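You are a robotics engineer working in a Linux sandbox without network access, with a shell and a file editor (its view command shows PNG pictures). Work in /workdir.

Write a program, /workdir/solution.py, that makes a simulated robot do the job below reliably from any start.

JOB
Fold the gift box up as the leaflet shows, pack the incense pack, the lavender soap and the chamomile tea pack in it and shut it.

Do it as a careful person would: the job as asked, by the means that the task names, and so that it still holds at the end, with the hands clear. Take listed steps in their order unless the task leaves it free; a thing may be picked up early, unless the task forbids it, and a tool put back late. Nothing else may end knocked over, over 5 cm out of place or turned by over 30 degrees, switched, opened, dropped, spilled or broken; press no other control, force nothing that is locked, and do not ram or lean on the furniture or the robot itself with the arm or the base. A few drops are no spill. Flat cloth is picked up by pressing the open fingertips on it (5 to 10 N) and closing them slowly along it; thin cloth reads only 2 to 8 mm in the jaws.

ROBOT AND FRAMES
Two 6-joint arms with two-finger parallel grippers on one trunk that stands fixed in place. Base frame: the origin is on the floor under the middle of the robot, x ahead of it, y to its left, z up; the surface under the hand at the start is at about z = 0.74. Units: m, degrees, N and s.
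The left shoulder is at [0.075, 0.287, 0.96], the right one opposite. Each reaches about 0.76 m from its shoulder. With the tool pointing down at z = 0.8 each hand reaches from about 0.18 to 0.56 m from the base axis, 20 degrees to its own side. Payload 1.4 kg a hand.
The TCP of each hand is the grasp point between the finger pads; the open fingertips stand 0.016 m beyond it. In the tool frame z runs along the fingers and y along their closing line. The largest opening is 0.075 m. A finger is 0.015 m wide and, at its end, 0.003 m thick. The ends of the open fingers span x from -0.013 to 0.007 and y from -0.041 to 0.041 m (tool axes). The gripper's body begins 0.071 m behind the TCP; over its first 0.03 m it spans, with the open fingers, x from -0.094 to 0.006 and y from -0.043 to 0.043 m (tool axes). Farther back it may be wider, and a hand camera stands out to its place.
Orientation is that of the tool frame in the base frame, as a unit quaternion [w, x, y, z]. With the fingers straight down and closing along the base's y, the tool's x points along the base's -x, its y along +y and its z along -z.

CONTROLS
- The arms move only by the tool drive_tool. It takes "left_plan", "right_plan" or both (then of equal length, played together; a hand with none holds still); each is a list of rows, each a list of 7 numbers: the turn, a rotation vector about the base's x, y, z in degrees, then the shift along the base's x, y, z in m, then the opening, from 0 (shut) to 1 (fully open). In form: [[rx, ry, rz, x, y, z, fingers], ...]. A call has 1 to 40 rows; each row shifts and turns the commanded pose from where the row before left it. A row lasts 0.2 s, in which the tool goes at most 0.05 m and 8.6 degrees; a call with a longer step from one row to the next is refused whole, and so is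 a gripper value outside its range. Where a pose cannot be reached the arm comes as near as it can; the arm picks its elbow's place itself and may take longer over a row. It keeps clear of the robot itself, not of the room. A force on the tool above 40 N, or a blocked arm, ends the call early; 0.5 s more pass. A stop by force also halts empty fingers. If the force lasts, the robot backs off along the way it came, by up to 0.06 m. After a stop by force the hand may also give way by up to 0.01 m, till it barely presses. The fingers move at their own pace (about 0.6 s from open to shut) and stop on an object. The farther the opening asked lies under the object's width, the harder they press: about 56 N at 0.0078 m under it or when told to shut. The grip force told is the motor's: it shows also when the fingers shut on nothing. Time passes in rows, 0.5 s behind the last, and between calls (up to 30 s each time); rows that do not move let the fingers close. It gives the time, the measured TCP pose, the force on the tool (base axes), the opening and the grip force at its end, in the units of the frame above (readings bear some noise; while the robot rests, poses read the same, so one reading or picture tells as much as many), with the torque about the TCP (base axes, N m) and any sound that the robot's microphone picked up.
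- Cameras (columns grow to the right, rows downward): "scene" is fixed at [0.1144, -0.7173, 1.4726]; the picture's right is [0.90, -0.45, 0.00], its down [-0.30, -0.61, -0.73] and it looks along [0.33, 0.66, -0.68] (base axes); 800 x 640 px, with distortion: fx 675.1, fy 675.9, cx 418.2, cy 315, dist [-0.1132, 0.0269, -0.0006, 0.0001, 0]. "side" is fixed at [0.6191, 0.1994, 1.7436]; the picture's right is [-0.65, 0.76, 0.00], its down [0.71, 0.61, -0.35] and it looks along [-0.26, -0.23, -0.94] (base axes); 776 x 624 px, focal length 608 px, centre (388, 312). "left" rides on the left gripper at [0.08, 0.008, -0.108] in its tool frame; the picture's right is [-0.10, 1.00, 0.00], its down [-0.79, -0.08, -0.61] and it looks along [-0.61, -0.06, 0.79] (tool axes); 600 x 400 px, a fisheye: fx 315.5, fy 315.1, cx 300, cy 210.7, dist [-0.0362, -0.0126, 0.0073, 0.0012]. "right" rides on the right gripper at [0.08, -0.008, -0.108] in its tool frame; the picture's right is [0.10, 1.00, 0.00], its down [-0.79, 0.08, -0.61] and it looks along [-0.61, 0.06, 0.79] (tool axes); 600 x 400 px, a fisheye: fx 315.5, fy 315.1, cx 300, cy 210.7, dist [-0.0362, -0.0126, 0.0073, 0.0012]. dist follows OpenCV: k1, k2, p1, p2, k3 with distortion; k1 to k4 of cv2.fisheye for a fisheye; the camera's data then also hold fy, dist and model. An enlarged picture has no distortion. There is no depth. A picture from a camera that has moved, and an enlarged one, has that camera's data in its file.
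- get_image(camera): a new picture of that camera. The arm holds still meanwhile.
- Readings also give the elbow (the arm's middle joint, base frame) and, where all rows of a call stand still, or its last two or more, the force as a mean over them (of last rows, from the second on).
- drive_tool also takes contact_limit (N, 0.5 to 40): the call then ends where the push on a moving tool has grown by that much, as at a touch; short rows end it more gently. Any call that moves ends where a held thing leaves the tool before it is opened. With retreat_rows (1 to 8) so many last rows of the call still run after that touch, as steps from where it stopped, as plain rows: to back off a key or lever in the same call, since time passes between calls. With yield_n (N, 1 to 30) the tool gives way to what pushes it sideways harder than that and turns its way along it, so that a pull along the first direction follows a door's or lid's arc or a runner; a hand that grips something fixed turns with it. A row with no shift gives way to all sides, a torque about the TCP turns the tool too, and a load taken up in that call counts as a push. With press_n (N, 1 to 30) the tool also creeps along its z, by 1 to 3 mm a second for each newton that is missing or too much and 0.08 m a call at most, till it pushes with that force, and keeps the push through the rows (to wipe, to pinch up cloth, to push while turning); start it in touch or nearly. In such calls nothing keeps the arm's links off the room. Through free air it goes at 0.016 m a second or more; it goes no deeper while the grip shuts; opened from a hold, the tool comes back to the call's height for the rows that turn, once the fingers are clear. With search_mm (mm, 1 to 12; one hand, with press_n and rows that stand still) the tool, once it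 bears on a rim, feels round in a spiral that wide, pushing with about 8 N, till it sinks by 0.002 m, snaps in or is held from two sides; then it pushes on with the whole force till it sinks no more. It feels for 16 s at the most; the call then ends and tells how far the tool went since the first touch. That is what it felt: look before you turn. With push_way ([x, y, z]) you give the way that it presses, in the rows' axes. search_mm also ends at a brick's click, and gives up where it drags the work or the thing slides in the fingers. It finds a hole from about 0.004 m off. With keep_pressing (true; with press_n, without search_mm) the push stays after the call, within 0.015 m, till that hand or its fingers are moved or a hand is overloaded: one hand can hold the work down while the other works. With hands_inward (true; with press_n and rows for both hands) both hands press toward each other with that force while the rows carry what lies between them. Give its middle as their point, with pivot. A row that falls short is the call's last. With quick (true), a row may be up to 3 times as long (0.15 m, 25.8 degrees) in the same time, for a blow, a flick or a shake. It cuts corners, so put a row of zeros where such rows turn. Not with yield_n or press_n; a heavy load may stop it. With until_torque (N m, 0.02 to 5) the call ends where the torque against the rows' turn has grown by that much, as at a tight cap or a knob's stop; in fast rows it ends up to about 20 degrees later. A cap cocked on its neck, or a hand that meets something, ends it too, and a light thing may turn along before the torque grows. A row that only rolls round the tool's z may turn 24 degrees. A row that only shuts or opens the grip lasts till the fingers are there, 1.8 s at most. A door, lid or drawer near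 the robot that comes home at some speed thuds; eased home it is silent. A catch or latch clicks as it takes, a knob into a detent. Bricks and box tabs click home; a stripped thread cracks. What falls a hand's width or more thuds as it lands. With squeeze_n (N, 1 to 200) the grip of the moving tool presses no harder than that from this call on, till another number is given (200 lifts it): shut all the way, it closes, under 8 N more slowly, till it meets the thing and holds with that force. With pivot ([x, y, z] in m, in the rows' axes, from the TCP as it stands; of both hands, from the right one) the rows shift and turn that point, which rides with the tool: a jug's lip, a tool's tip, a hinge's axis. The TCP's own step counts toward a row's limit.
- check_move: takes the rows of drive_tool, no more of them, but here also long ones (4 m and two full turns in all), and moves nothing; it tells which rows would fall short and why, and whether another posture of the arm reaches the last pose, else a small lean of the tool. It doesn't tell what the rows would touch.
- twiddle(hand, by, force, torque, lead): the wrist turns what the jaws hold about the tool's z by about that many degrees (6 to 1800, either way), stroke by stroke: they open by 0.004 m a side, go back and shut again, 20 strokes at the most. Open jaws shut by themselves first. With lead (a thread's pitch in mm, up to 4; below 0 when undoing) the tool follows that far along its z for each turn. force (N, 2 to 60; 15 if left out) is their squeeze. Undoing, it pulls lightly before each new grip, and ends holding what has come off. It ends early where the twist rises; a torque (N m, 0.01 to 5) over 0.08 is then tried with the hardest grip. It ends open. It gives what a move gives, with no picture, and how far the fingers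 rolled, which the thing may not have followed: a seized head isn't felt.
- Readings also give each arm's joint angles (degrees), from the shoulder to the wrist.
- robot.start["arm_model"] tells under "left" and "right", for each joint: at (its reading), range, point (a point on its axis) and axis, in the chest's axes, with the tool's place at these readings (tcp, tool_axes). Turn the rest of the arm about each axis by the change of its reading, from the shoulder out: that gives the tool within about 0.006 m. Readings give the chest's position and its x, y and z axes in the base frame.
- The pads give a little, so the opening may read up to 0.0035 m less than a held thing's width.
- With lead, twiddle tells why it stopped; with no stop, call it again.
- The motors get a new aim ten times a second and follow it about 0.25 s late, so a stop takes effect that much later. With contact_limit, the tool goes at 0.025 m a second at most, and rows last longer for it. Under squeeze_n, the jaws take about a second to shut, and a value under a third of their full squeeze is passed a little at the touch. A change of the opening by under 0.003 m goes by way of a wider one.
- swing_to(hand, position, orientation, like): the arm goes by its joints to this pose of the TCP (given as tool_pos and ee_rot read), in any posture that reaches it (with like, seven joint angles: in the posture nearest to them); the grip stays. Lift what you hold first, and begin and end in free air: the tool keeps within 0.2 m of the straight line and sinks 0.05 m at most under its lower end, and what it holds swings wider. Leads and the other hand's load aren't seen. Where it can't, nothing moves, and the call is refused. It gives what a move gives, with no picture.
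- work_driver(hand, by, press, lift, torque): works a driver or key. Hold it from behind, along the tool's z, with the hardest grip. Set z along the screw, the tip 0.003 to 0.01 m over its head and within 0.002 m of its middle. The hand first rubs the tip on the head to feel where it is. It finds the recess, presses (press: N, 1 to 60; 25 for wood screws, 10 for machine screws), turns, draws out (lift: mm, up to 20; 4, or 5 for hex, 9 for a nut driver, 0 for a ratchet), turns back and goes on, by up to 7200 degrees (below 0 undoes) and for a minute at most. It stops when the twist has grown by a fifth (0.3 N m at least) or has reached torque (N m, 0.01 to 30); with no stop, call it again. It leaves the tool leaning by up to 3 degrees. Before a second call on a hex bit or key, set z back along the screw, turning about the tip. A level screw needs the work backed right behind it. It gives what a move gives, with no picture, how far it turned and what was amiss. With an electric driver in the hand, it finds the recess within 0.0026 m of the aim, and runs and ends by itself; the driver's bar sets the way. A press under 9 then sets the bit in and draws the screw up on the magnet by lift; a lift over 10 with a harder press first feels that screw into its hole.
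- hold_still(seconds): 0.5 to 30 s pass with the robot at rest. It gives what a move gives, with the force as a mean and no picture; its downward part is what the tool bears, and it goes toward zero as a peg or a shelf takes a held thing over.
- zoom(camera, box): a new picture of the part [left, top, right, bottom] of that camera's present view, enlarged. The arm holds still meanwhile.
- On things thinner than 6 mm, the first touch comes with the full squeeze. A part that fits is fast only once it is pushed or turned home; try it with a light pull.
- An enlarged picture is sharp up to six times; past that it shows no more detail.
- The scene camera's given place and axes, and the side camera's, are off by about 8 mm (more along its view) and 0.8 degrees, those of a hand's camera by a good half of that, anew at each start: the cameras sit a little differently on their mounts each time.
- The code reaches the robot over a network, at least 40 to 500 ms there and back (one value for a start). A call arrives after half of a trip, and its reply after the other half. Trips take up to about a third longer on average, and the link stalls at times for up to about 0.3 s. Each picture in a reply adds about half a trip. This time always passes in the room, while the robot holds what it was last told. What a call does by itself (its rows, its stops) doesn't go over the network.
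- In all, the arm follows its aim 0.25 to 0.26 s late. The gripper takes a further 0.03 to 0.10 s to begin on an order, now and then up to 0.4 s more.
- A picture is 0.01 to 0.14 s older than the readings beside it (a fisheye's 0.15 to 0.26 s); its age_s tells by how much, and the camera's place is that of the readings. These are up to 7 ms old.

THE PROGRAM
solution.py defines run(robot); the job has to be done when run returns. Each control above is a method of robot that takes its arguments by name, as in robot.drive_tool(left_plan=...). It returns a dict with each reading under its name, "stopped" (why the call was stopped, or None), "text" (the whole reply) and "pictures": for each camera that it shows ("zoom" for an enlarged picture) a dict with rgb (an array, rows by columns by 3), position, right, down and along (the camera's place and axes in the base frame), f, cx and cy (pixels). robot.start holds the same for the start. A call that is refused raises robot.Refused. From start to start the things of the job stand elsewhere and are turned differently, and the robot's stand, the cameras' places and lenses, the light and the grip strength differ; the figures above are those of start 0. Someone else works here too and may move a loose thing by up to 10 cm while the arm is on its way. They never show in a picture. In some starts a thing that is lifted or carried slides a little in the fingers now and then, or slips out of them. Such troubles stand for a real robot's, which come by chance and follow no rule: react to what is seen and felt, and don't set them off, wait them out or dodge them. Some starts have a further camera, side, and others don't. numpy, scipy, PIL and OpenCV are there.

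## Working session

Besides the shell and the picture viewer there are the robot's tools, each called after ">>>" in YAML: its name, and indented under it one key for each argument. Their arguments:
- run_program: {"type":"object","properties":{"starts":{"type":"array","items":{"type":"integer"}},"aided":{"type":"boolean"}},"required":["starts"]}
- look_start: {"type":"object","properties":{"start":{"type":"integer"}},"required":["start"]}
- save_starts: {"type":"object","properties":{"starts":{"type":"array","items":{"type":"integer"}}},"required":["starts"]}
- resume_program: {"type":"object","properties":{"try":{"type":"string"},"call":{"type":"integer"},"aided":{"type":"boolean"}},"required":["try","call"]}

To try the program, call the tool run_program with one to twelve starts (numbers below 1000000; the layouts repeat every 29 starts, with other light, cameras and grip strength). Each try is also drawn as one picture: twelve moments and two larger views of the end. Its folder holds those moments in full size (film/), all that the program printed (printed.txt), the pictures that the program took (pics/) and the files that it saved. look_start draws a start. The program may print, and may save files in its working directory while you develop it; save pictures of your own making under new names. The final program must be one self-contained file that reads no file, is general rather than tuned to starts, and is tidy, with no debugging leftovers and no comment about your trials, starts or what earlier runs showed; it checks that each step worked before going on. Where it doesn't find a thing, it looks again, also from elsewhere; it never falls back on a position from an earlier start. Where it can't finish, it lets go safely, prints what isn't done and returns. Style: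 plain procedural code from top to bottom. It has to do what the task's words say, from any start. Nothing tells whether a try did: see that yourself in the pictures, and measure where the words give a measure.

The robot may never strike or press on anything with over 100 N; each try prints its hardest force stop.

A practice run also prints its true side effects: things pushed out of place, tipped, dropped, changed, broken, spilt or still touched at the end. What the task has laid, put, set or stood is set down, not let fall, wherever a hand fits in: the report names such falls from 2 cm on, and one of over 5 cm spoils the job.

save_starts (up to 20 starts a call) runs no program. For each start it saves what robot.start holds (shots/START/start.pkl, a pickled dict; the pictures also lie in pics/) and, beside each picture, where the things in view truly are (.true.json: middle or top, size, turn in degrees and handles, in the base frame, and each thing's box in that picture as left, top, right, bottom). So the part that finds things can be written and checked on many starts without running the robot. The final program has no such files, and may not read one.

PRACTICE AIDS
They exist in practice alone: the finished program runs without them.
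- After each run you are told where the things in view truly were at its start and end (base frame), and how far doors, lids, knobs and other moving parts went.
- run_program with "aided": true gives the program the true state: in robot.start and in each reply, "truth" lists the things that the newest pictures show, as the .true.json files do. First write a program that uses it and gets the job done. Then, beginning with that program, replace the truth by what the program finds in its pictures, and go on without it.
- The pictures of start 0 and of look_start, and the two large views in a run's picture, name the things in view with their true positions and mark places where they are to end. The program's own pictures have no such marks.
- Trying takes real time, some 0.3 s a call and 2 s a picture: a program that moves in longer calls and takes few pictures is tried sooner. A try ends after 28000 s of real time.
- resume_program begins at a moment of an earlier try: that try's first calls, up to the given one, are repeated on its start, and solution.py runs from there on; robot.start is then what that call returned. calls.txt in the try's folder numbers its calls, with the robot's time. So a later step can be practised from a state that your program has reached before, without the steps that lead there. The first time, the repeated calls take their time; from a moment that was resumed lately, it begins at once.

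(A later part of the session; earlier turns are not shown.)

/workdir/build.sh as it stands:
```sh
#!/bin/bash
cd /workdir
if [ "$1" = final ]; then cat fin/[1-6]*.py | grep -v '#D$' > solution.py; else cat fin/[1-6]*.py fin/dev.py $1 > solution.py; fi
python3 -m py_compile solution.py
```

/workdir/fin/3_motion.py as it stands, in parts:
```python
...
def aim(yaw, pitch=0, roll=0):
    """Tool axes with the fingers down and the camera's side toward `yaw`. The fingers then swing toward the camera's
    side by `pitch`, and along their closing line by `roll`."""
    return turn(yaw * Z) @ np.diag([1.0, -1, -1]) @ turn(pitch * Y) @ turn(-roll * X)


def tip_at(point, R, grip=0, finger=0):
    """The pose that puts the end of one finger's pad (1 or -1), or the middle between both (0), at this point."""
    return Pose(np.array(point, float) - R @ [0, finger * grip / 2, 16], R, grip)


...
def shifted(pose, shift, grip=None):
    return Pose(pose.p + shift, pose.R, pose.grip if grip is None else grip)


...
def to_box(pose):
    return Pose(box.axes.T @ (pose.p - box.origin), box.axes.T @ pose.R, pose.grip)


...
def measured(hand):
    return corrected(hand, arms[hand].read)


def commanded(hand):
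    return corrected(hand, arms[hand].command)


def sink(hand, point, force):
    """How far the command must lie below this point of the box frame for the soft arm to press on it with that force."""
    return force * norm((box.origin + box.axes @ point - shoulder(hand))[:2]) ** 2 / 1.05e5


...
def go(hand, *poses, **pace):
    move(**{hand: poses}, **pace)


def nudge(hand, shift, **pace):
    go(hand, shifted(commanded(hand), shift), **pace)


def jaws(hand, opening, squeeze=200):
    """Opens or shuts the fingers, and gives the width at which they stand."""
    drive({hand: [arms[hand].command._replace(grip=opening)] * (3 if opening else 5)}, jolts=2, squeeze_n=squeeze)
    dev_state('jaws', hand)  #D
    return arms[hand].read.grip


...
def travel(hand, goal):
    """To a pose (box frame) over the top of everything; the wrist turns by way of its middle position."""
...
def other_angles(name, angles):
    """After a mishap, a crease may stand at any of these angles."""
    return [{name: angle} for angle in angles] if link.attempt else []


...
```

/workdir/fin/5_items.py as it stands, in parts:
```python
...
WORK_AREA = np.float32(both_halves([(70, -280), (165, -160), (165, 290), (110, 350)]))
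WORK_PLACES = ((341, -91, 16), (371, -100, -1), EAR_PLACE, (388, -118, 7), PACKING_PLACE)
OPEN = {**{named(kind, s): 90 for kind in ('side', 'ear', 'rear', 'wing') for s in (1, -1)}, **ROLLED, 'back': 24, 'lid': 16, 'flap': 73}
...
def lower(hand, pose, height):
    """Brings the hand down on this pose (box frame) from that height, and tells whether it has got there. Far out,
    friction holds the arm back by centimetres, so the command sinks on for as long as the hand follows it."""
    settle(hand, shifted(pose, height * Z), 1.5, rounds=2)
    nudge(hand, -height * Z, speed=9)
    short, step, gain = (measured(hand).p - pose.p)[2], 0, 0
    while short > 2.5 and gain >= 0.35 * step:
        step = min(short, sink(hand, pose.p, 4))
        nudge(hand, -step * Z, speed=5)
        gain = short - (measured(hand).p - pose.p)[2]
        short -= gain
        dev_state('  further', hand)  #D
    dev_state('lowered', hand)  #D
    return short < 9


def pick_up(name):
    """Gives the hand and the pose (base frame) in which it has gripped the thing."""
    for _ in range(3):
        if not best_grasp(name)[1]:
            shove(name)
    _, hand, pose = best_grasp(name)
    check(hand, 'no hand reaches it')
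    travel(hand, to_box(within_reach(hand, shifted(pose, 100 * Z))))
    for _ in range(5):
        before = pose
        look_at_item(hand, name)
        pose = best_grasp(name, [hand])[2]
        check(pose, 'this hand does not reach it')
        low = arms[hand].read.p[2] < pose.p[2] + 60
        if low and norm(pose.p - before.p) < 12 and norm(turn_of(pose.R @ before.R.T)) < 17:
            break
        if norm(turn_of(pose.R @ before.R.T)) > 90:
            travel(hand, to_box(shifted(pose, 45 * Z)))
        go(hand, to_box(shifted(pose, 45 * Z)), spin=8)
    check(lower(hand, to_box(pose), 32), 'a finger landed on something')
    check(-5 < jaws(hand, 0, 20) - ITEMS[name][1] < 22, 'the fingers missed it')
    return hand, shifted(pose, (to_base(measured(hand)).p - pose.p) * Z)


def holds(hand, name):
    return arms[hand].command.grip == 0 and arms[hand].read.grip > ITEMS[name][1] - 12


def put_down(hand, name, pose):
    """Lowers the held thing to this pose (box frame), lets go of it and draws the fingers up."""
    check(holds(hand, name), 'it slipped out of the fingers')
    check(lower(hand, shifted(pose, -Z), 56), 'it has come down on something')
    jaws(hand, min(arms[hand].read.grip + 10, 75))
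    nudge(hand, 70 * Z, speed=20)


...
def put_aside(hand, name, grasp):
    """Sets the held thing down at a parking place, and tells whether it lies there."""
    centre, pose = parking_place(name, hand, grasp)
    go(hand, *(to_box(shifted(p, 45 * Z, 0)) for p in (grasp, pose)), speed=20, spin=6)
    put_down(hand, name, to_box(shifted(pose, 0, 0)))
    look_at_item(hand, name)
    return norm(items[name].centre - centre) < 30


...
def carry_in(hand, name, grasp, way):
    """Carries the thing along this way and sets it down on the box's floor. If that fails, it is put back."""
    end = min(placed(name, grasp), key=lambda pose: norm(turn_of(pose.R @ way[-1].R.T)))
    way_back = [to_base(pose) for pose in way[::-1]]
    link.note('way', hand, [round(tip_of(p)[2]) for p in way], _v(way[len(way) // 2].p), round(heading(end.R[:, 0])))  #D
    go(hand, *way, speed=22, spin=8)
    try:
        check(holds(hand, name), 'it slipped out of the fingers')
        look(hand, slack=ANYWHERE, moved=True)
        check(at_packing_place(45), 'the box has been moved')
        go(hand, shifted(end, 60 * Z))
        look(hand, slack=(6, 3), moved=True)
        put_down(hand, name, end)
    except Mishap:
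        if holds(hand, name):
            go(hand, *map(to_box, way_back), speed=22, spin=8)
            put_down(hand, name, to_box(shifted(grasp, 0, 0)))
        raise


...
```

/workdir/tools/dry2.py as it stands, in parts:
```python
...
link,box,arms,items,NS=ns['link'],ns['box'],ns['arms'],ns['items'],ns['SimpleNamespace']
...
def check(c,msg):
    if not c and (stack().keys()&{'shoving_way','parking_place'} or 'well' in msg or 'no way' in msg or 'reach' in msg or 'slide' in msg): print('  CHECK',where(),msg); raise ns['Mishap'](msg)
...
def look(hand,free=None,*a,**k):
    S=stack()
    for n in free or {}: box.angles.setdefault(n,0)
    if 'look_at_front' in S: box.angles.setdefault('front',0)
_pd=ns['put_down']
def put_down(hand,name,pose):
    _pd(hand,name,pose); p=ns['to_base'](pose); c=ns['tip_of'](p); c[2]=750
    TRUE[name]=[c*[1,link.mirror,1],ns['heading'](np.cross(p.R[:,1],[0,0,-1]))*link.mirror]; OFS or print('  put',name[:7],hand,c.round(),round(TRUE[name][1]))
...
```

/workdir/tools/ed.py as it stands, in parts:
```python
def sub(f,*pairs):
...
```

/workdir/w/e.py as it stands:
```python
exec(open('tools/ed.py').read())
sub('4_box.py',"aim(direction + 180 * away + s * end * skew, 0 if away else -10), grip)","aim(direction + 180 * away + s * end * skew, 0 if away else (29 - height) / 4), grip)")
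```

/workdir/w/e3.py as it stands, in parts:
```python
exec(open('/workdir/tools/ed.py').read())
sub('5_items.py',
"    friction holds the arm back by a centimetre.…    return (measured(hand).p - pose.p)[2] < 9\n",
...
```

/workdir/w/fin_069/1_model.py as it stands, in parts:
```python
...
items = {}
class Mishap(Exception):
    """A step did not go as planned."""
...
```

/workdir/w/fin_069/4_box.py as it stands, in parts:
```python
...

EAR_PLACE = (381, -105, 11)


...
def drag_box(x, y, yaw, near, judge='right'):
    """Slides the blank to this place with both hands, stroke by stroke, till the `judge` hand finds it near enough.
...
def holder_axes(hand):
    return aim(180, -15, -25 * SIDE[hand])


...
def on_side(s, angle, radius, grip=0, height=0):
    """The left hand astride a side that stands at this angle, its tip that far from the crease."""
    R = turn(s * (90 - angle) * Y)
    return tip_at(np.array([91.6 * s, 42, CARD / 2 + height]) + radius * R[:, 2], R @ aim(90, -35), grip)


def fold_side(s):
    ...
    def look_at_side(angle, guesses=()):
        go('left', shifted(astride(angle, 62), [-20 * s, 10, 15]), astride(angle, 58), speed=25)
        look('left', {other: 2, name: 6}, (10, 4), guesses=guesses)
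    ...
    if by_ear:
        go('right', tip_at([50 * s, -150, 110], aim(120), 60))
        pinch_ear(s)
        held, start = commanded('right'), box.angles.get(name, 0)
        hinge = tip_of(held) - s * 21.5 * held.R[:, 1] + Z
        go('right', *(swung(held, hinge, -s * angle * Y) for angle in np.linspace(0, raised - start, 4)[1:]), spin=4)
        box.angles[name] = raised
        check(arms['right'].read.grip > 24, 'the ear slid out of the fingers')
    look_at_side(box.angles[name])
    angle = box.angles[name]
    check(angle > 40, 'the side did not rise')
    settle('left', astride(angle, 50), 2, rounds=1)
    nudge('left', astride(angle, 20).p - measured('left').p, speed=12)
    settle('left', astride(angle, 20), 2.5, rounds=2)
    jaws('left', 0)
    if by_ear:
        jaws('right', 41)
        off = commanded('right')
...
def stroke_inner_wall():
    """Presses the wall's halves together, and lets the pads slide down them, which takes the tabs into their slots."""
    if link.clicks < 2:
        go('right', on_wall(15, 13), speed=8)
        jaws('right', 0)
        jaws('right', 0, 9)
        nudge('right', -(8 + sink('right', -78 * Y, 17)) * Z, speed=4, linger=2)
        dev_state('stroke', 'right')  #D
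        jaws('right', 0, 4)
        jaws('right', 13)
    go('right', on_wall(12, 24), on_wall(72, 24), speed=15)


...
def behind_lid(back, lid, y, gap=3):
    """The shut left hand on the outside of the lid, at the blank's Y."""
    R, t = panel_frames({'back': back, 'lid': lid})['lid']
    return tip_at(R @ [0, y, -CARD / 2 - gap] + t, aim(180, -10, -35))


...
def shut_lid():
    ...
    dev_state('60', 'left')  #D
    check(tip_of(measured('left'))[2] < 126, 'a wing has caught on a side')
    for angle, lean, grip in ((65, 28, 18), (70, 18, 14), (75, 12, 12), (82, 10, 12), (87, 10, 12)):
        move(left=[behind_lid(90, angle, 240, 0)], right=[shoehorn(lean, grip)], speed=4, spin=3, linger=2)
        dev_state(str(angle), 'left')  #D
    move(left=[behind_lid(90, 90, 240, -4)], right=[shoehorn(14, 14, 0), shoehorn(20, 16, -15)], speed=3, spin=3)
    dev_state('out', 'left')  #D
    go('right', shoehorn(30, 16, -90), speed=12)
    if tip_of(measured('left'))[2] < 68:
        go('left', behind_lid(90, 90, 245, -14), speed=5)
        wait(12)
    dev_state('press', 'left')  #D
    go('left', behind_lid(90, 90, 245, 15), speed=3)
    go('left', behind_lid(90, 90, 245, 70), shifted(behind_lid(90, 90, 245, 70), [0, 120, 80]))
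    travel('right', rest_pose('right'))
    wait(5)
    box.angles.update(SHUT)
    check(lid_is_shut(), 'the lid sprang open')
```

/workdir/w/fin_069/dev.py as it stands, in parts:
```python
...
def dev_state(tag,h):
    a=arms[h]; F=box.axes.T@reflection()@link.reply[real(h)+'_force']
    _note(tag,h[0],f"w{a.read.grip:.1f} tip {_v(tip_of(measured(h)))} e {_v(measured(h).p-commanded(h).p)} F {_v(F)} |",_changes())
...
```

View /workdir/v/a.jpg

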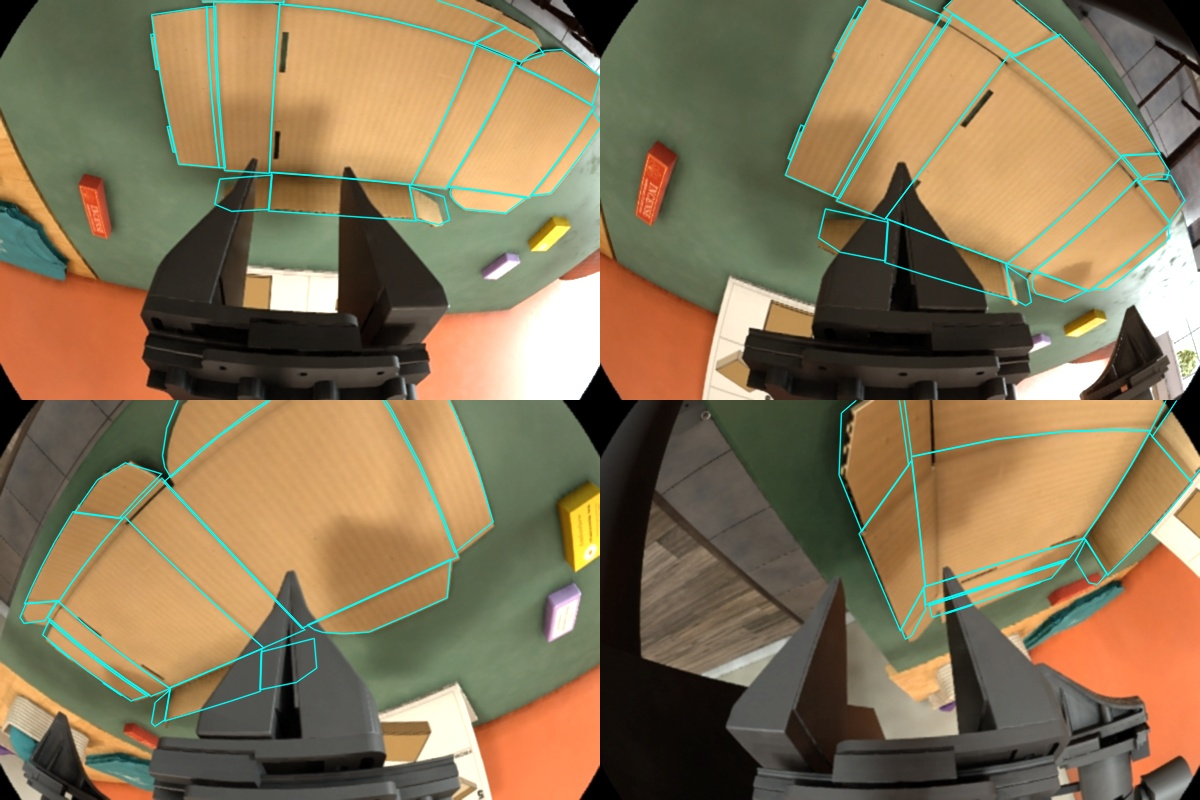

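```bash
cd /workdir && cat > w/e4.py <<'E'
exec(open('/workdir/tools/ed.py').read())
sub('4_box.py',
"EAR_PLACE = (381, -105, 11)\n","# Where the box lies (x, y, turn) while its sides and its ears are folded.\nSIDE_PLACES = {1: (341, -91, 15), -1: (385, -92, -4)}\nEAR_PLACE = (381, -105, 11)\n",
"    lean, raised, folding, end = (68, 52,…    by_ear = ",
'''    lean, raised, folding, end = (68, 52, (365, -100, 11), SIDE_PLACES[-1]) if s > 0 else (75, 50, (350, -100, 16), EAR_PLACE)
    ready = tip_at([10, 120, 130], aim(105, -20), 54)

    def astride(angle, radius):
        aside = 35 * s * np.sin(np.radians(lean - min(angle, lean))) / np.sin(np.radians(lean))
        return shifted(on_side(s, lean, radius, 44), aside * X)
    if link.attempt:
        travel('left', ready)
        look('left', {name: 6}, (12, 4), guesses=other_angles(name, (0, 25, 55, 85)))
        if box.angles[name] < 10:
            box.angles[name] = 0
    drag_box(*SIDE_PLACES[s], near=0 if s > 0 else 20, judge='left')
    go('left', ready)
    by_ear = ''',
"    look_at_side(box.angles[name])\n",
'''    go('left', shifted(astride(box.angles[name], 62), [-20 * s, 10, 15]), astride(box.angles[name], 58), speed=25)
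    look('left', {other: 2, name: 6}, (10, 4))
''',
"def hold_down(hand, x, y, force):…            nudge(hand, -lack * Z, speed=6)\n",
'''def bear_down(hand, force):
    """Makes a hand that touches something press on it with about this force."""
    for _ in range(2):
        lack = min(28, sink(hand, measured(hand).p, force)) - (measured(hand).p - commanded(hand).p)[2]
        dev_state(f'bear {lack:.0f}', hand)  #D
        if lack > 2:
            nudge(hand, -lack * Z, speed=6)


def hold_down(hand, x, y, force):
    go(hand, tip_at([x, y, 70], holder_axes(hand)), tip_at([x, y, 12], holder_axes(hand)), speed=25)
    go(hand, tip_at([x, y, 4 - min(28, sink(hand, [x, y, 0], force))], holder_axes(hand)), speed=8)
    bear_down(hand, force)
''',
"        jaws('right', 0, 4)\n        jaws('right', 13)\n",
"        if link.clicks < 2:\n            jaws('right', 0, 4)\n        else:\n            go('right', shifted(measured('right'), -2 * Z, 0), speed=8)\n        jaws('right', 13)\n",
"[2] < 68:\n        go('left', behind_lid(90, 90, 245, -14), speed=5)\n",
"[2] < 78:\n        go('left', behind_lid(90, 90, 245, -14), speed=5)\n        bear_down('left', 7)\n")
sub('5_items.py',
"((341, -91, 16), (371, -100, -1), EAR_PLACE,","(*SIDE_PLACES.values(), EAR_PLACE,",
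"    nudge(hand, -height * Z, speed=9)\n","    check(arms[hand].read.grip > 15, 'it slipped out of the fingers')\n    nudge(hand, -height * Z, speed=9)\n",
"    check(holds(hand, name), 'it slipped out of the fingers')\n    check(lower(","    check(lower(",
"def put_down(hand, name, pose):","def put_down(hand, pose):",
"put_down(hand, name, to_box(shifted(pose, 0, 0)))","put_down(hand, to_box(shifted(pose, 0, 0)))",
"put_down(hand, name, end)","put_down(hand, end)",
"put_down(hand, name, to_box(shifted(grasp, 0, 0)))","put_down(hand, to_box(shifted(grasp, 0, 0)))")
E
python3 w/e4.py; sed -i "s/^def put_down(hand,name,pose):/def put_down(hand,pose):/; s/    _pd(hand,name,pose); p=/    S=stack(); name=(S.get('put_aside') or S['carry_in'])['name']; _pd(hand,pose); p=/" tools/dry2.py; ./build.sh; tools/dr.sh "" 0; tools/dr.sh retry 17 | cut -c1-200; cat w/x_short.py
```

```text
start 0
  way ince right [ 465. -408.] tilt 15 (25, '46 47 47 47 47 48 48 80 85 85 82 70 80', 4, 180) 0.7
  233 /2 pack/carry_in/ask  box 14 ('item', 'rear-', 'right', 0)
  way lave left [506. 307.] tilt 15 (22, '46 46 46 46 46 46 54 85 84 84 84', 162, 90) 0.4
  way cham left [603. 399.] tilt 25 (33, '47 47 47 47 47 47 47 77 116 124 124 122 115 97 84 65 78', 171, 90) 0.6
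start 17
  1 /11 find_blank/survey/ask  joints (2, 'right', 0, [27, 15, 80, 86, 90, 20])
  290 /3 start_afresh/let_go/jaws/ask  box 7 ('f+0', 'inner', 'right', 0)
  292 /5 start_afresh/let_go/ask  box 7 ('f+0', 'inner', 'right', 0)
  315 /3 start_afresh/let_go/jaws/ask  box 7 ('f+0', 'inner', 'right', 0)
  318 /5 start_afresh/let_go/ask  box 7 ('f+0', 'inner', 'right', 0)
  341 /3 start_afresh/let_go/jaws/ask  box 7 ('f+1', 'inner', 'right', 0)
  344 /5 start_afresh/let_go/ask  box 7 ('f+0', 'inner', 'right', 1)
  367 /3 start_afresh/let_go/jaws/ask  box 7 ('f+0', 'inner', 'right', 0)
  369 /5 start_afresh/let_go/ask  box 7 ('f+0', 'inner', 'right', 0)
  way ince right [ 576. -399.] tilt 15 (27, '46 46 47 47 47 47 48 48 76 85 85 81 78 80', 36, 180) 0.8
  399 /2 pack/carry_in/ask  box 14 ('item', 'rear-', 'right', 0)
  way lave left [603. 310.] tilt 25 (26, '47 47 47 47 47 62 106 118 118 118 111 89 84', 168, 90) 0.6
  way cham left [486. 369.] tilt 15 (28, '46 46 46 46 50 91 100 100 99 96 90 84 81 78', 162, 90) 0.6

UNTIL='ears'; SKIP=()
FAIL={}
_check=check
def check(c,msg):
    if FAIL.get(msg,0)>0 and c: FAIL[msg]-=1; raise Mishap('FORCED '+msg)
    _check(c,msg)
_co=carry_out
def carry_out(title,step,*a):
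    if UNTIL in title: return False
    if any(k in title for k in SKIP): return True
    if 'near side' in title: FAIL['the side did not rise']=1
    return _co(title,step,*a)
```

```bash
cd /workdir && cat > w/x_chaos.py <<'E'

import random
CH=SimpleNamespace(left=None,rng=None)
SIZES={'find':14,'clear':16,'far side':45,'near side':36,'ears':40,'front':30,'back wall':14,'wing':11,'flap':11,'set the':10,'pack':22,'shut':24}
_check=check
def check(c,msg):
    _check(c,msg)
    if CH.left is not None and 'met something' not in msg:
        CH.left-=1
        if CH.left<0: CH.left=None; raise Mishap('FORCED '+msg)
_co=carry_out
def carry_out(title,step,*a):
    CH.rng=CH.rng or random.Random(int(link.robot.start['pictures']['left']['rgb'].sum()))
    n=next((v for k,v in SIZES.items() if k in title),0)
    CH.left=CH.rng.randrange(int(n*1.9)) if n else None
    return _co(title,step,*a)
E
./build.sh w/x_chaos.py; cat tools/S
```

```text
#!/bin/bash
# tools/S RUN : mishaps and warnings of a run
cd /workdir; for f in runs/$1_start*/log.txt; do echo "-- $(dirname $f | cut -d_ -f2) $(tail -1 $f | cut -c1-20)"; grep -n '!!\|leant\|thud\|limit\|blocked' $f | cut -c1-110 | head -${2:-8}; done
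```

>>> run_program:
  starts: [46,58,59,61,62,65,67,68,69,70]
  aided: true

```text
start 46: the program ran to its end; ended at 1639 s after 771 calls; force stops 0; side effects: none; picture: runs/072_start46/film.png
truly, at the start (base frame, m): gift box middle [0.437, -0.092, 0.741], turned 13.0 degrees; incense pack middle [0.551, -0.36, 0.75], turned 59.0 degrees; gift box inside top [0.437, -0.091, 0.743], turned 13.0 degrees; lavender soap middle [0.644, 0.256, 0.75], turned 103.0 degrees; chamomile tea pack middle [0.477, 0.294, 0.75], turned 168.0 degrees; gift box left side middle [0.325, -0.119, 0.741], turned to 0.0 degrees (shut 90.0, open 0.0); gift box left lid wing middle [0.287, 0.087, 0.741], turned to 0.0 degrees (shut 90.0, open 0.0); gift box left front ear middle [0.35, -0.223, 0.741], turned to -0.0 degrees (shut 90.0, open 0.0); gift box lid middle [0.39, 0.108, 0.741], turned to 0.0 degrees (shut 90.0, open 0.0); gift box lid flap middle [0.368, 0.202, 0.741], turned to 0.0 degrees (shut 90.0, open 0.0); gift box front wall middle [0.462, -0.195, 0.741], turned to -0.0 degrees (shut 90.0, open 0.0); gift box wall top middle [0.468, -0.222, 0.741], turned to -0.0 degrees (shut 90.0, open 0.0); gift box left back ear middle [0.301, -0.016, 0.741], turned to 0.0 degrees (shut 90.0, open 0.0); gift box back wall middle [0.413, 0.011, 0.741], turned to -0.0 degrees (shut 90.0, open 0.0); gift box inner wall middle [0.474, -0.248, 0.741], turned to 0.0 degrees (shut 90.0, open 0.0); gift box right lid wing middle [0.492, 0.136, 0.741], turned to 0.0 degrees (shut 90.0, open 0.0)
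truly, at the end (base frame, m): gift box middle [0.386, -0.086, 0.742], turned 11.0 degrees; incense pack middle [0.58, -0.401, 0.75], turned -11.0 degrees; gift box inside top [0.385, -0.085, 0.743], turned 11.0 degrees; lavender soap middle [0.645, 0.286, 0.75], turned 140.0 degrees; chamomile tea pack middle [0.492, 0.337, 0.75], turned -173.0 degrees; gift box inner wall middle [0.407, -0.2, 0.778], turned to 58.7 degrees (shut 90.0, open 0.0); gift box left front ear middle [0.337, -0.176, 0.768], turned to 88.2 degrees (shut 90.0, open 0.0); gift box lid flap middle [0.33, 0.211, 0.742], turned to 0.0 degrees (shut 90.0, open 0.0); gift box wall top middle [0.409, -0.213, 0.757], turned to 56.0 degrees (shut 90.0, open 0.0); gift box front wall middle [0.405, -0.189, 0.747], turned to 14.2 degrees (shut 90.0, open 0.0); gift box left side middle [0.294, -0.103, 0.766], turned to 84.8 degrees (shut 90.0, open 0.0); gift box right front ear middle [0.461, -0.152, 0.765], turned to 88.5 degrees (shut 90.0, open 0.0); gift box lid middle [0.348, 0.117, 0.741], turned to 0.0 degrees (shut 90.0, open 0.0); gift box left lid wing middle [0.244, 0.1, 0.742], turned to 0.6 degrees (shut 90.0, open 0.0); gift box right lid wing middle [0.451, 0.139, 0.742], turned to 0.2 degrees (shut 90.0, open 0.0); gift box left back ear middle [0.305, -0.02, 0.768], turned to 85.6 degrees (shut 90.0, open 0.0)
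truly, parts that move: gift box left side turns from 90 (shut) to 0 (open) degrees: 0 at the start, 0 to 143.9 on the way, 84.8 at the end; gift box left lid wing turns from 90 (shut) to 0 (open) degrees: 0 at the start, 0 to 0.6 on the way, 0.6 at the end; gift box left front ear turns from 90 (shut) to 0 (open) degrees: -0 at the start, -17.4 to 148.6 on the way, 88.2 at the end; gift box lid turns from 90 (shut) to 0 (open) degrees: 0 at the start, -0.7 to 2.4 on the way, 0 at the end; gift box lid flap turns from 90 (shut) to 0 (open) degrees: 0 at the start, -0.1 to 1.2 on the way, 0 at the end; gift box front wall turns from 90 (shut) to 0 (open) degrees: -0 at the start, -3.9 to 91.1 on the way, 14.2 at the end; gift box wall top turns from 90 (shut) to 0 (open) degrees: -0 at the start, -0.1 to 96.8 on the way, 56 at the end; gift box left back ear turns from 90 (shut) to 0 (open) degrees: 0 at the start, -17.7 to 148.6 on the way, 85.6 at the end
find the blank: FORCED the box is not as it was thought to be
clear the incense pack out of the way: FORCED the arm cannot follow its path
clear the lavender soap out of the way: FORCED this hand does not reach it
clear the lavender soap out of the way: a finger landed on something
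clear the lavender soap out of the way: it slipped out of the fingers
clear the chamomile tea pack out of the way: FORCED the arm cannot follow its path
fold the far side up: FORCED the arm cannot follow its path
fold the ears in: FORCED the arm cannot follow its path
fold the ears in: the fingers missed the panel rear+
fold and lock the front wall: FORCED the arm cannot follow its path
fold and lock the front wall: the arm cannot follow its path
fold and lock the front wall: the inner wall did not come down
fold and lock the front wall: the inner wall did not come down
Not done: fold and lock the front wall; raise the back wall; fold the near wing; fold the far wing; fold the flap; set the box down for packing; pack the incense pack; pack the lavender soap; pack the chamomile tea pack; shut the lid

start 58: the program ran to its end; ended at 1914 s after 898 calls; force stops 0; side effects: none; picture: runs/072_start58/film.png
truly, at the start (base frame, m): gift box middle [0.364, -0.056, 0.741], turned 33.0 degrees; incense pack middle [0.469, -0.406, 0.75], turned 24.0 degrees; gift box inside top [0.363, -0.055, 0.743], turned 33.0 degrees; lavender soap middle [0.507, 0.303, 0.75], turned 108.0 degrees; chamomile tea pack middle [0.577, 0.122, 0.75], turned -52.0 degrees; gift box left side middle [0.267, -0.119, 0.741], turned to 0.0 degrees (shut 90.0, open 0.0); gift box left front ear middle [0.325, -0.209, 0.741], turned to -0.0 degrees (shut 90.0, open 0.0); gift box front wall middle [0.421, -0.145, 0.741], turned to -0.0 degrees (shut 90.0, open 0.0); gift box left back ear middle [0.21, -0.03, 0.741], turned to 0.0 degrees (shut 90.0, open 0.0); gift box wall top middle [0.436, -0.168, 0.741], turned to -0.0 degrees (shut 90.0, open 0.0); gift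 box back wall middle [0.306, 0.033, 0.741], turned to -0.0 degrees (shut 90.0, open 0.0); gift box inner wall middle [0.451, -0.191, 0.741], turned to 0.0 degrees (shut 90.0, open 0.0); gift box right side middle [0.461, 0.007, 0.741], turned to 0.0 degrees (shut 90.0, open 0.0); gift box right front ear middle [0.519, -0.084, 0.741], turned to -0.0 degrees (shut 90.0, open 0.0); gift box left lid wing middle [0.162, 0.063, 0.741], turned to 0.0 degrees (shut 90.0, open 0.0); gift box right back ear middle [0.404, 0.095, 0.741], turned to 0.0 degrees (shut 90.0, open 0.0)
truly, at the end (base frame, m): gift box middle [0.377, -0.043, 0.741], turned 11.0 degrees; incense pack middle [0.366, 0.012, 0.753], turned 11.0 degrees; gift box inside top [0.377, -0.041, 0.743], turned 11.0 degrees; lavender soap middle [0.418, -0.048, 0.753], turned 102.0 degrees; chamomile tea pack middle [0.348, -0.066, 0.753], turned -79.0 degrees; gift box left front ear middle [0.331, -0.132, 0.766], turned to 89.6 degrees (shut 90.0, open 0.0); gift box wall top middle [0.392, -0.12, 0.79], turned to 81.7 degrees (shut 90.0, open 0.0); gift box front wall middle [0.393, -0.123, 0.766], turned to 89.5 degrees (shut 90.0, open 0.0); gift box inner wall middle [0.392, -0.116, 0.767], turned to 97.4 degrees (shut 90.0, open 0.0); gift box lid flap middle [0.391, -0.112, 0.764], turned to 85.0 degrees (shut 90.0, open 0.0); gift box left side middle [0.287, -0.061, 0.766], turned to 89.9 degrees (shut 90.0, open 0.0); gift box right front ear middle [0.454, -0.108, 0.766], turned to 89.6 degrees (shut 90.0, open 0.0); gift box left lid wing middle [0.291, -0.055, 0.768], turned to 90.6 degrees (shut 90.0, open 0.0); gift box lid middle [0.376, -0.036, 0.786], turned to 94.8 degrees (shut 90.0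, open 0.0); gift box back wall middle [0.361, 0.038, 0.766], turned to 87.5 degrees (shut 90.0, open 0.0); gift box left back ear middle [0.299, 0.022, 0.766], turned to 89.4 degrees (shut 90.0, open 0.0)
truly, parts that move: gift box left side turns from 90 (shut) to 0 (open) degrees: 0 at the start, 0 to 148.3 on the way, 89.9 at the end; gift box left front ear turns from 90 (shut) to 0 (open) degrees: -0 at the start, -28.1 to 147.2 on the way, 89.6 at the end; gift box front wall turns from 90 (shut) to 0 (open) degrees: -0 at the start, -5.5 to 90.7 on the way, 89.5 at the end; gift box left back ear turns from 90 (shut) to 0 (open) degrees: 0 at the start, -28.7 to 149 on the way, 89.4 at the end; gift box wall top turns from 90 (shut) to 0 (open) degrees: -0 at the start, -0.1 to 97.8 on the way, 81.7 at the end; gift box back wall turns from 90 (shut) to 0 (open) degrees: -0 at the start, -2.2 to 90.5 on the way, 87.5 at the end; gift box inner wall turns from 90 (shut) to 0 (open) degrees: 0 at the start, 0 to 108.8 on the way, 97.4 at the end; gift box right side turns from 90 (shut) to 0 (open) degrees: 0 at the start, 0 to 148.2 on the way, 89.7 at the end
find the blank: FORCED the arm cannot follow its path
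clear the chamomile tea pack out of the way: FORCED it is not where it was seen
fold the far side up: FORCED the arm cannot follow its path
fold the near side up: FORCED the arm cannot follow its path
fold the ears in: FORCED the arm cannot follow its path
raise the back wall: FORCED the arm cannot follow its path
fold the near wing: FORCED the panel wing- slid out of the fingers
fold the near wing: the fingers missed the panel wing-
fold the near wing: the fingers missed the panel wing-
fold the flap: FORCED the arm cannot follow its path
set the box down for packing: FORCED the arm cannot follow its path
pack the incense pack: FORCED it slipped out of the fingers
pack the chamomile tea pack: FORCED the box has been moved
The gift box is folded, packed and shut.

start 59: the program ran to its end; ended at 2014 s after 792 calls; force stops 0; side effects: none; picture: runs/072_start59/film.png
truly, at the start (base frame, m): gift box middle [0.319, -0.168, 0.741], turned 20.0 degrees; incense pack middle [0.575, -0.393, 0.75], turned 175.0 degrees; gift box inside top [0.318, -0.167, 0.743], turned 20.0 degrees; lavender soap middle [0.322, 0.242, 0.75], turned -42.0 degrees; chamomile tea pack middle [0.468, 0.146, 0.75], turned 41.0 degrees; gift box lid middle [0.247, 0.025, 0.741], turned to 0.0 degrees (shut 90.0, open 0.0); gift box front wall middle [0.356, -0.267, 0.741], turned to -0.0 degrees (shut 90.0, open 0.0); gift box wall top middle [0.365, -0.293, 0.741], turned to -0.0 degrees (shut 90.0, open 0.0); gift box right lid wing middle [0.345, 0.065, 0.741], turned to 0.0 degrees (shut 90.0, open 0.0); gift box back wall middle [0.282, -0.069, 0.741], turned to -0.0 degrees (shut 90.0, open 0.0); gift box lid flap middle [0.214, 0.115, 0.741],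 turned to 0.0 degrees (shut 90.0, open 0.0); gift box inner wall middle [0.375, -0.318, 0.741], turned to 0.0 degrees (shut 90.0, open 0.0); gift box left side middle [0.21, -0.208, 0.741], turned to 0.0 degrees (shut 90.0, open 0.0); gift box left front ear middle [0.248, -0.309, 0.741], turned to -0.0 degrees (shut 90.0, open 0.0); gift box left lid wing middle [0.147, -0.008, 0.741], turned to 0.0 degrees (shut 90.0, open 0.0); gift box right back ear middle [0.391, -0.029, 0.741], turned to 0.0 degrees (shut 90.0, open 0.0)
truly, at the end (base frame, m): gift box middle [0.374, -0.052, 0.741], turned 13.0 degrees; gift box inside top [0.374, -0.05, 0.743], turned 13.0 degrees; lavender soap middle [0.415, -0.06, 0.753], turned -77.0 degrees; chamomile tea pack middle [0.339, -0.069, 0.753], turned -77.0 degrees; gift box left front ear middle [0.33, -0.142, 0.766], turned to 89.6 degrees (shut 90.0, open 0.0); gift box wall top middle [0.391, -0.128, 0.79], turned to 80.2 degrees (shut 90.0, open 0.0); gift box front wall middle [0.392, -0.131, 0.766], turned to 89.5 degrees (shut 90.0, open 0.0); gift box inner wall middle [0.39, -0.125, 0.767], turned to 98.8 degrees (shut 90.0, open 0.0); gift box lid flap middle [0.389, -0.12, 0.764], turned to 85.2 degrees (shut 90.0, open 0.0); gift box left side middle [0.285, -0.072, 0.766], turned to 89.6 degrees (shut 90.0, open 0.0); gift box left lid wing middle [0.288, -0.066, 0.768], turned to 88.3 degrees (shut 90.0, open 0.0); gift box right front ear middle [0.452, -0.115, 0.766], turned to 89.6 degrees (shut 90.0, open 0.0); gift box lid middle [0.372, -0.045, 0.787], turned to 94.5 degrees (shut 90.0, open 0.0); gift box back wall middle [0.356, 0.029, 0.766], turned to 87.5 degrees (shut 90.0, open 0.0); gift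 box left back ear middle [0.294, 0.011, 0.766], turned to 89.4 degrees (shut 90.0, open 0.0); gift box right lid wing middle [0.459, -0.028, 0.768], turned to 87.8 degrees (shut 90.0, open 0.0)
truly, parts that move: gift box lid turns from 90 (shut) to 0 (open) degrees: 0 at the start, -0.9 to 94.5 on the way, 94.5 at the end; gift box front wall turns from 90 (shut) to 0 (open) degrees: -0 at the start, -4 to 90.6 on the way, 89.5 at the end; gift box wall top turns from 90 (shut) to 0 (open) degrees: -0 at the start, -0.1 to 97.7 on the way, 80.2 at the end; gift box right lid wing turns from 90 (shut) to 0 (open) degrees: 0 at the start, -0.2 to 153 on the way, 87.8 at the end; gift box back wall turns from 90 (shut) to 0 (open) degrees: -0 at the start, -1.6 to 90.5 on the way, 87.5 at the end; gift box lid flap turns from 90 (shut) to 0 (open) degrees: 0 at the start, -17.8 to 125.6 on the way, 85.2 at the end; gift box inner wall turns from 90 (shut) to 0 (open) degrees: 0 at the start, 0 to 106.6 on the way, 98.8 at the end; gift box left side turns from 90 (shut) to 0 (open) degrees: 0 at the start, 0 to 148.5 on the way, 89.6 at the end
find the blank: FORCED the blank has moved meanwhile
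clear the lavender soap out of the way: FORCED it is not to be seen
clear the chamomile tea pack out of the way: FORCED the arm cannot follow its path
fold the far side up: FORCED the arm cannot follow its path
fold the ears in: FORCED the arm cannot follow its path
fold and lock the front wall: FORCED the arm cannot follow its path
fold the near wing: FORCED the arm cannot follow its path
set the box down for packing: FORCED the arm cannot follow its path
pack the incense pack: FORCED the arm cannot follow its path
pack the lavender soap: FORCED the arm cannot follow its path
pack the chamomile tea pack: FORCED no hand reaches it
The gift box is folded, packed and shut.

start 61: the program ran to its end; ended at 1816 s after 863 calls; force stops 0; side effects: none; picture: runs/072_start61/film.png
truly, at the start (base frame, m): gift box middle [0.325, -0.016, 0.741], turned -16.0 degrees; incense pack middle [0.434, -0.3, 0.75], turned 123.0 degrees; gift box inside top [0.325, -0.014, 0.743], turned -16.0 degrees; lavender soap middle [0.629, 0.373, 0.75], turned 83.0 degrees; chamomile tea pack middle [0.529, 0.24, 0.75], turned -53.0 degrees; gift box front wall middle [0.295, -0.118, 0.741], turned to -0.0 degrees (shut 90.0, open 0.0); gift box wall top middle [0.288, -0.144, 0.741], turned to -0.0 degrees (shut 90.0, open 0.0); gift box left front ear middle [0.184, -0.087, 0.741], turned to -0.0 degrees (shut 90.0, open 0.0); gift box left side middle [0.214, 0.016, 0.741], turned to 0.0 degrees (shut 90.0, open 0.0); gift box inner wall middle [0.28, -0.17, 0.741], turned to 0.0 degrees (shut 90.0, open 0.0); gift box right front ear middle [0.406, -0.151, 0.741], turned to -0.0 degrees (shut 90.0, open 0.0); gift box right side middle [0.436,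 -0.048, 0.741], turned to 0.0 degrees (shut 90.0, open 0.0); gift box back wall middle [0.354, 0.086, 0.741], turned to -0.0 degrees (shut 90.0, open 0.0); gift box left back ear middle [0.243, 0.117, 0.741], turned to 0.0 degrees (shut 90.0, open 0.0); gift box right back ear middle [0.465, 0.053, 0.741], turned to 0.0 degrees (shut 90.0, open 0.0); gift box lid flap middle [0.408, 0.275, 0.741], turned to 0.0 degrees (shut 90.0, open 0.0)
truly, at the end (base frame, m): gift box middle [0.377, -0.057, 0.741], turned 11.0 degrees; incense pack middle [0.367, -0.004, 0.753], turned -169.0 degrees; gift box inside top [0.377, -0.055, 0.743], turned 11.0 degrees; lavender soap middle [0.415, -0.059, 0.753], turned -79.0 degrees; chamomile tea pack middle [0.343, -0.073, 0.753], turned -79.0 degrees; gift box left front ear middle [0.33, -0.146, 0.766], turned to 89.6 degrees (shut 90.0, open 0.0); gift box wall top middle [0.392, -0.134, 0.79], turned to 81.9 degrees (shut 90.0, open 0.0); gift box front wall middle [0.392, -0.137, 0.766], turned to 89.5 degrees (shut 90.0, open 0.0); gift box inner wall middle [0.391, -0.13, 0.767], turned to 97.2 degrees (shut 90.0, open 0.0); gift box lid flap middle [0.39, -0.126, 0.763], turned to 85.3 degrees (shut 90.0, open 0.0); gift box left side middle [0.287, -0.074, 0.766], turned to 89.6 degrees (shut 90.0, open 0.0); gift box left lid wing middle [0.29, -0.069, 0.768], turned to 87.8 degrees (shut 90.0, open 0.0); gift box lid middle [0.376, -0.05, 0.786], turned to 94.5 degrees (shut 90.0, open 0.0); gift box back wall middle [0.361, 0.024, 0.766], turned to 88.0 degrees (shut 90.0, open 0.0); teal t-shirt middle [0.309, -0.672, 0.789]; gift box left back ear middle [0.299, 0.008, 0.766], turned to 89.4 degrees (shut 90.0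, open 0.0)
truly, parts that move: gift box front wall turns from 90 (shut) to 0 (open) degrees: -0 at the start, -2.3 to 90.6 on the way, 89.5 at the end; gift box wall top turns from 90 (shut) to 0 (open) degrees: -0 at the start, -0.1 to 98 on the way, 81.9 at the end; gift box left front ear turns from 90 (shut) to 0 (open) degrees: -0 at the start, -27.8 to 148.4 on the way, 89.6 at the end; gift box left side turns from 90 (shut) to 0 (open) degrees: 0 at the start, 0 to 147.7 on the way, 89.6 at the end; gift box inner wall turns from 90 (shut) to 0 (open) degrees: 0 at the start, 0 to 104 on the way, 97.2 at the end; gift box right front ear turns from 90 (shut) to 0 (open) degrees: -0 at the start, -31.2 to 148.8 on the way, 89.6 at the end; gift box right side turns from 90 (shut) to 0 (open) degrees: 0 at the start, 0 to 149 on the way, 89.6 at the end; gift box back wall turns from 90 (shut) to 0 (open) degrees: -0 at the start, -3 to 90.5 on the way, 88 at the end
find the blank: FORCED the arm cannot follow its path
clear the incense pack out of the way: FORCED it is not where it was seen
clear the lavender soap out of the way: FORCED it has come down on something
fold the near side up: FORCED the arm cannot follow its path
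fold and lock the front wall: FORCED the arm cannot follow its path
fold and lock the front wall: the arm cannot follow its path
fold the far wing: FORCED the arm cannot follow its path
pack the incense pack: FORCED the arm cannot follow its path
pack the lavender soap: FORCED a finger landed on something
pack the chamomile tea pack: FORCED it slipped out of the fingers
shut the lid: FORCED the arm cannot follow its path
The gift box is folded, packed and shut.

start 62: the program ran to its end; ended at 2042 s after 865 calls; force stops 0; side effects: none; picture: runs/072_start62/film.png
truly, at the start (base frame, m): gift box middle [0.412, -0.119, 0.741], turned -22.0 degrees; incense pack middle [0.607, -0.142, 0.75], turned 90.0 degrees; gift box inside top [0.412, -0.117, 0.743], turned -22.0 degrees; lavender soap middle [0.522, 0.397, 0.75], turned 76.0 degrees; chamomile tea pack middle [0.395, 0.322, 0.75], turned 87.0 degrees; gift box front wall middle [0.372, -0.217, 0.741], turned to -0.0 degrees (shut 90.0, open 0.0); gift box wall top middle [0.362, -0.242, 0.741], turned to -0.0 degrees (shut 90.0, open 0.0); gift box left side middle [0.304, -0.075, 0.741], turned to 0.0 degrees (shut 90.0, open 0.0); gift box left front ear middle [0.264, -0.175, 0.741], turned to -0.0 degrees (shut 90.0, open 0.0); gift box inner wall middle [0.352, -0.267, 0.741], turned to 0.0 degrees (shut 90.0, open 0.0); gift box right side middle [0.519, -0.162, 0.741], turned to 0.0 degrees (shut 90.0, open 0.0); gift box right front ear middle [0.478, -0.262, 0.741], turned to -0.0 degrees (shut 90.0, open 0.0); gift box back wall middle [0.451, -0.021, 0.741], turned to -0.0 degrees (shut 90.0, open 0.0); gift box left back ear middle [0.344, 0.022, 0.741],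 turned to 0.0 degrees (shut 90.0, open 0.0); gift box right back ear middle [0.558, -0.064, 0.741], turned to 0.0 degrees (shut 90.0, open 0.0); gift box left lid wing middle [0.393, 0.115, 0.741], turned to 0.0 degrees (shut 90.0, open 0.0)
truly, at the end (base frame, m): gift box middle [0.373, -0.051, 0.741], turned 13.0 degrees; incense pack middle [0.364, 0.007, 0.753], turned -167.0 degrees; gift box inside top [0.373, -0.05, 0.743], turned 13.0 degrees; lavender soap middle [0.411, -0.056, 0.753], turned -79.0 degrees; chamomile tea pack middle [0.342, -0.073, 0.753], turned -78.0 degrees; gift box left front ear middle [0.329, -0.141, 0.766], turned to 89.6 degrees (shut 90.0, open 0.0); gift box wall top middle [0.39, -0.128, 0.79], turned to 81.4 degrees (shut 90.0, open 0.0); gift box front wall middle [0.391, -0.131, 0.766], turned to 89.5 degrees (shut 90.0, open 0.0); gift box inner wall middle [0.389, -0.124, 0.767], turned to 97.7 degrees (shut 90.0, open 0.0); gift box lid flap middle [0.388, -0.12, 0.763], turned to 84.9 degrees (shut 90.0, open 0.0); gift box left side middle [0.284, -0.071, 0.766], turned to 89.7 degrees (shut 90.0, open 0.0); gift box left lid wing middle [0.287, -0.066, 0.768], turned to 87.8 degrees (shut 90.0, open 0.0); gift box lid middle [0.372, -0.044, 0.786], turned to 94.8 degrees (shut 90.0, open 0.0); gift box back wall middle [0.355, 0.029, 0.766], turned to 87.6 degrees (shut 90.0, open 0.0); gift box right back ear middle [0.419, 0.039, 0.766], turned to 89.4 degrees (shut 90.0, open 0.0); gift box left back ear middle [0.293, 0.011, 0.766], turned to 89.4 degrees (shut 90.0, open 0.0)
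truly, parts that move: gift box front wall turns from 90 (shut) to 0 (open) degrees: -0 at the start, -5.6 to 90.6 on the way, 89.5 at the end; gift box wall top turns from 90 (shut) to 0 (open) degrees: -0 at the start, -0.1 to 98 on the way, 81.4 at the end; gift box left side turns from 90 (shut) to 0 (open) degrees: 0 at the start, 0 to 146.5 on the way, 89.7 at the end; gift box left front ear turns from 90 (shut) to 0 (open) degrees: -0 at the start, -24.3 to 148.7 on the way, 89.6 at the end; gift box inner wall turns from 90 (shut) to 0 (open) degrees: 0 at the start, -0.1 to 105.7 on the way, 97.7 at the end; gift box right side turns from 90 (shut) to 0 (open) degrees: 0 at the start, -0.1 to 151.4 on the way, 89.6 at the end; gift box right front ear turns from 90 (shut) to 0 (open) degrees: -0 at the start, -41.6 to 148.4 on the way, 89.6 at the end; gift box back wall turns from 90 (shut) to 0 (open) degrees: -0 at the start, -2.6 to 90.5 on the way, 87.6 at the end
find the blank: FORCED the arm cannot follow its path
clear the incense pack out of the way: FORCED the arm cannot follow its path
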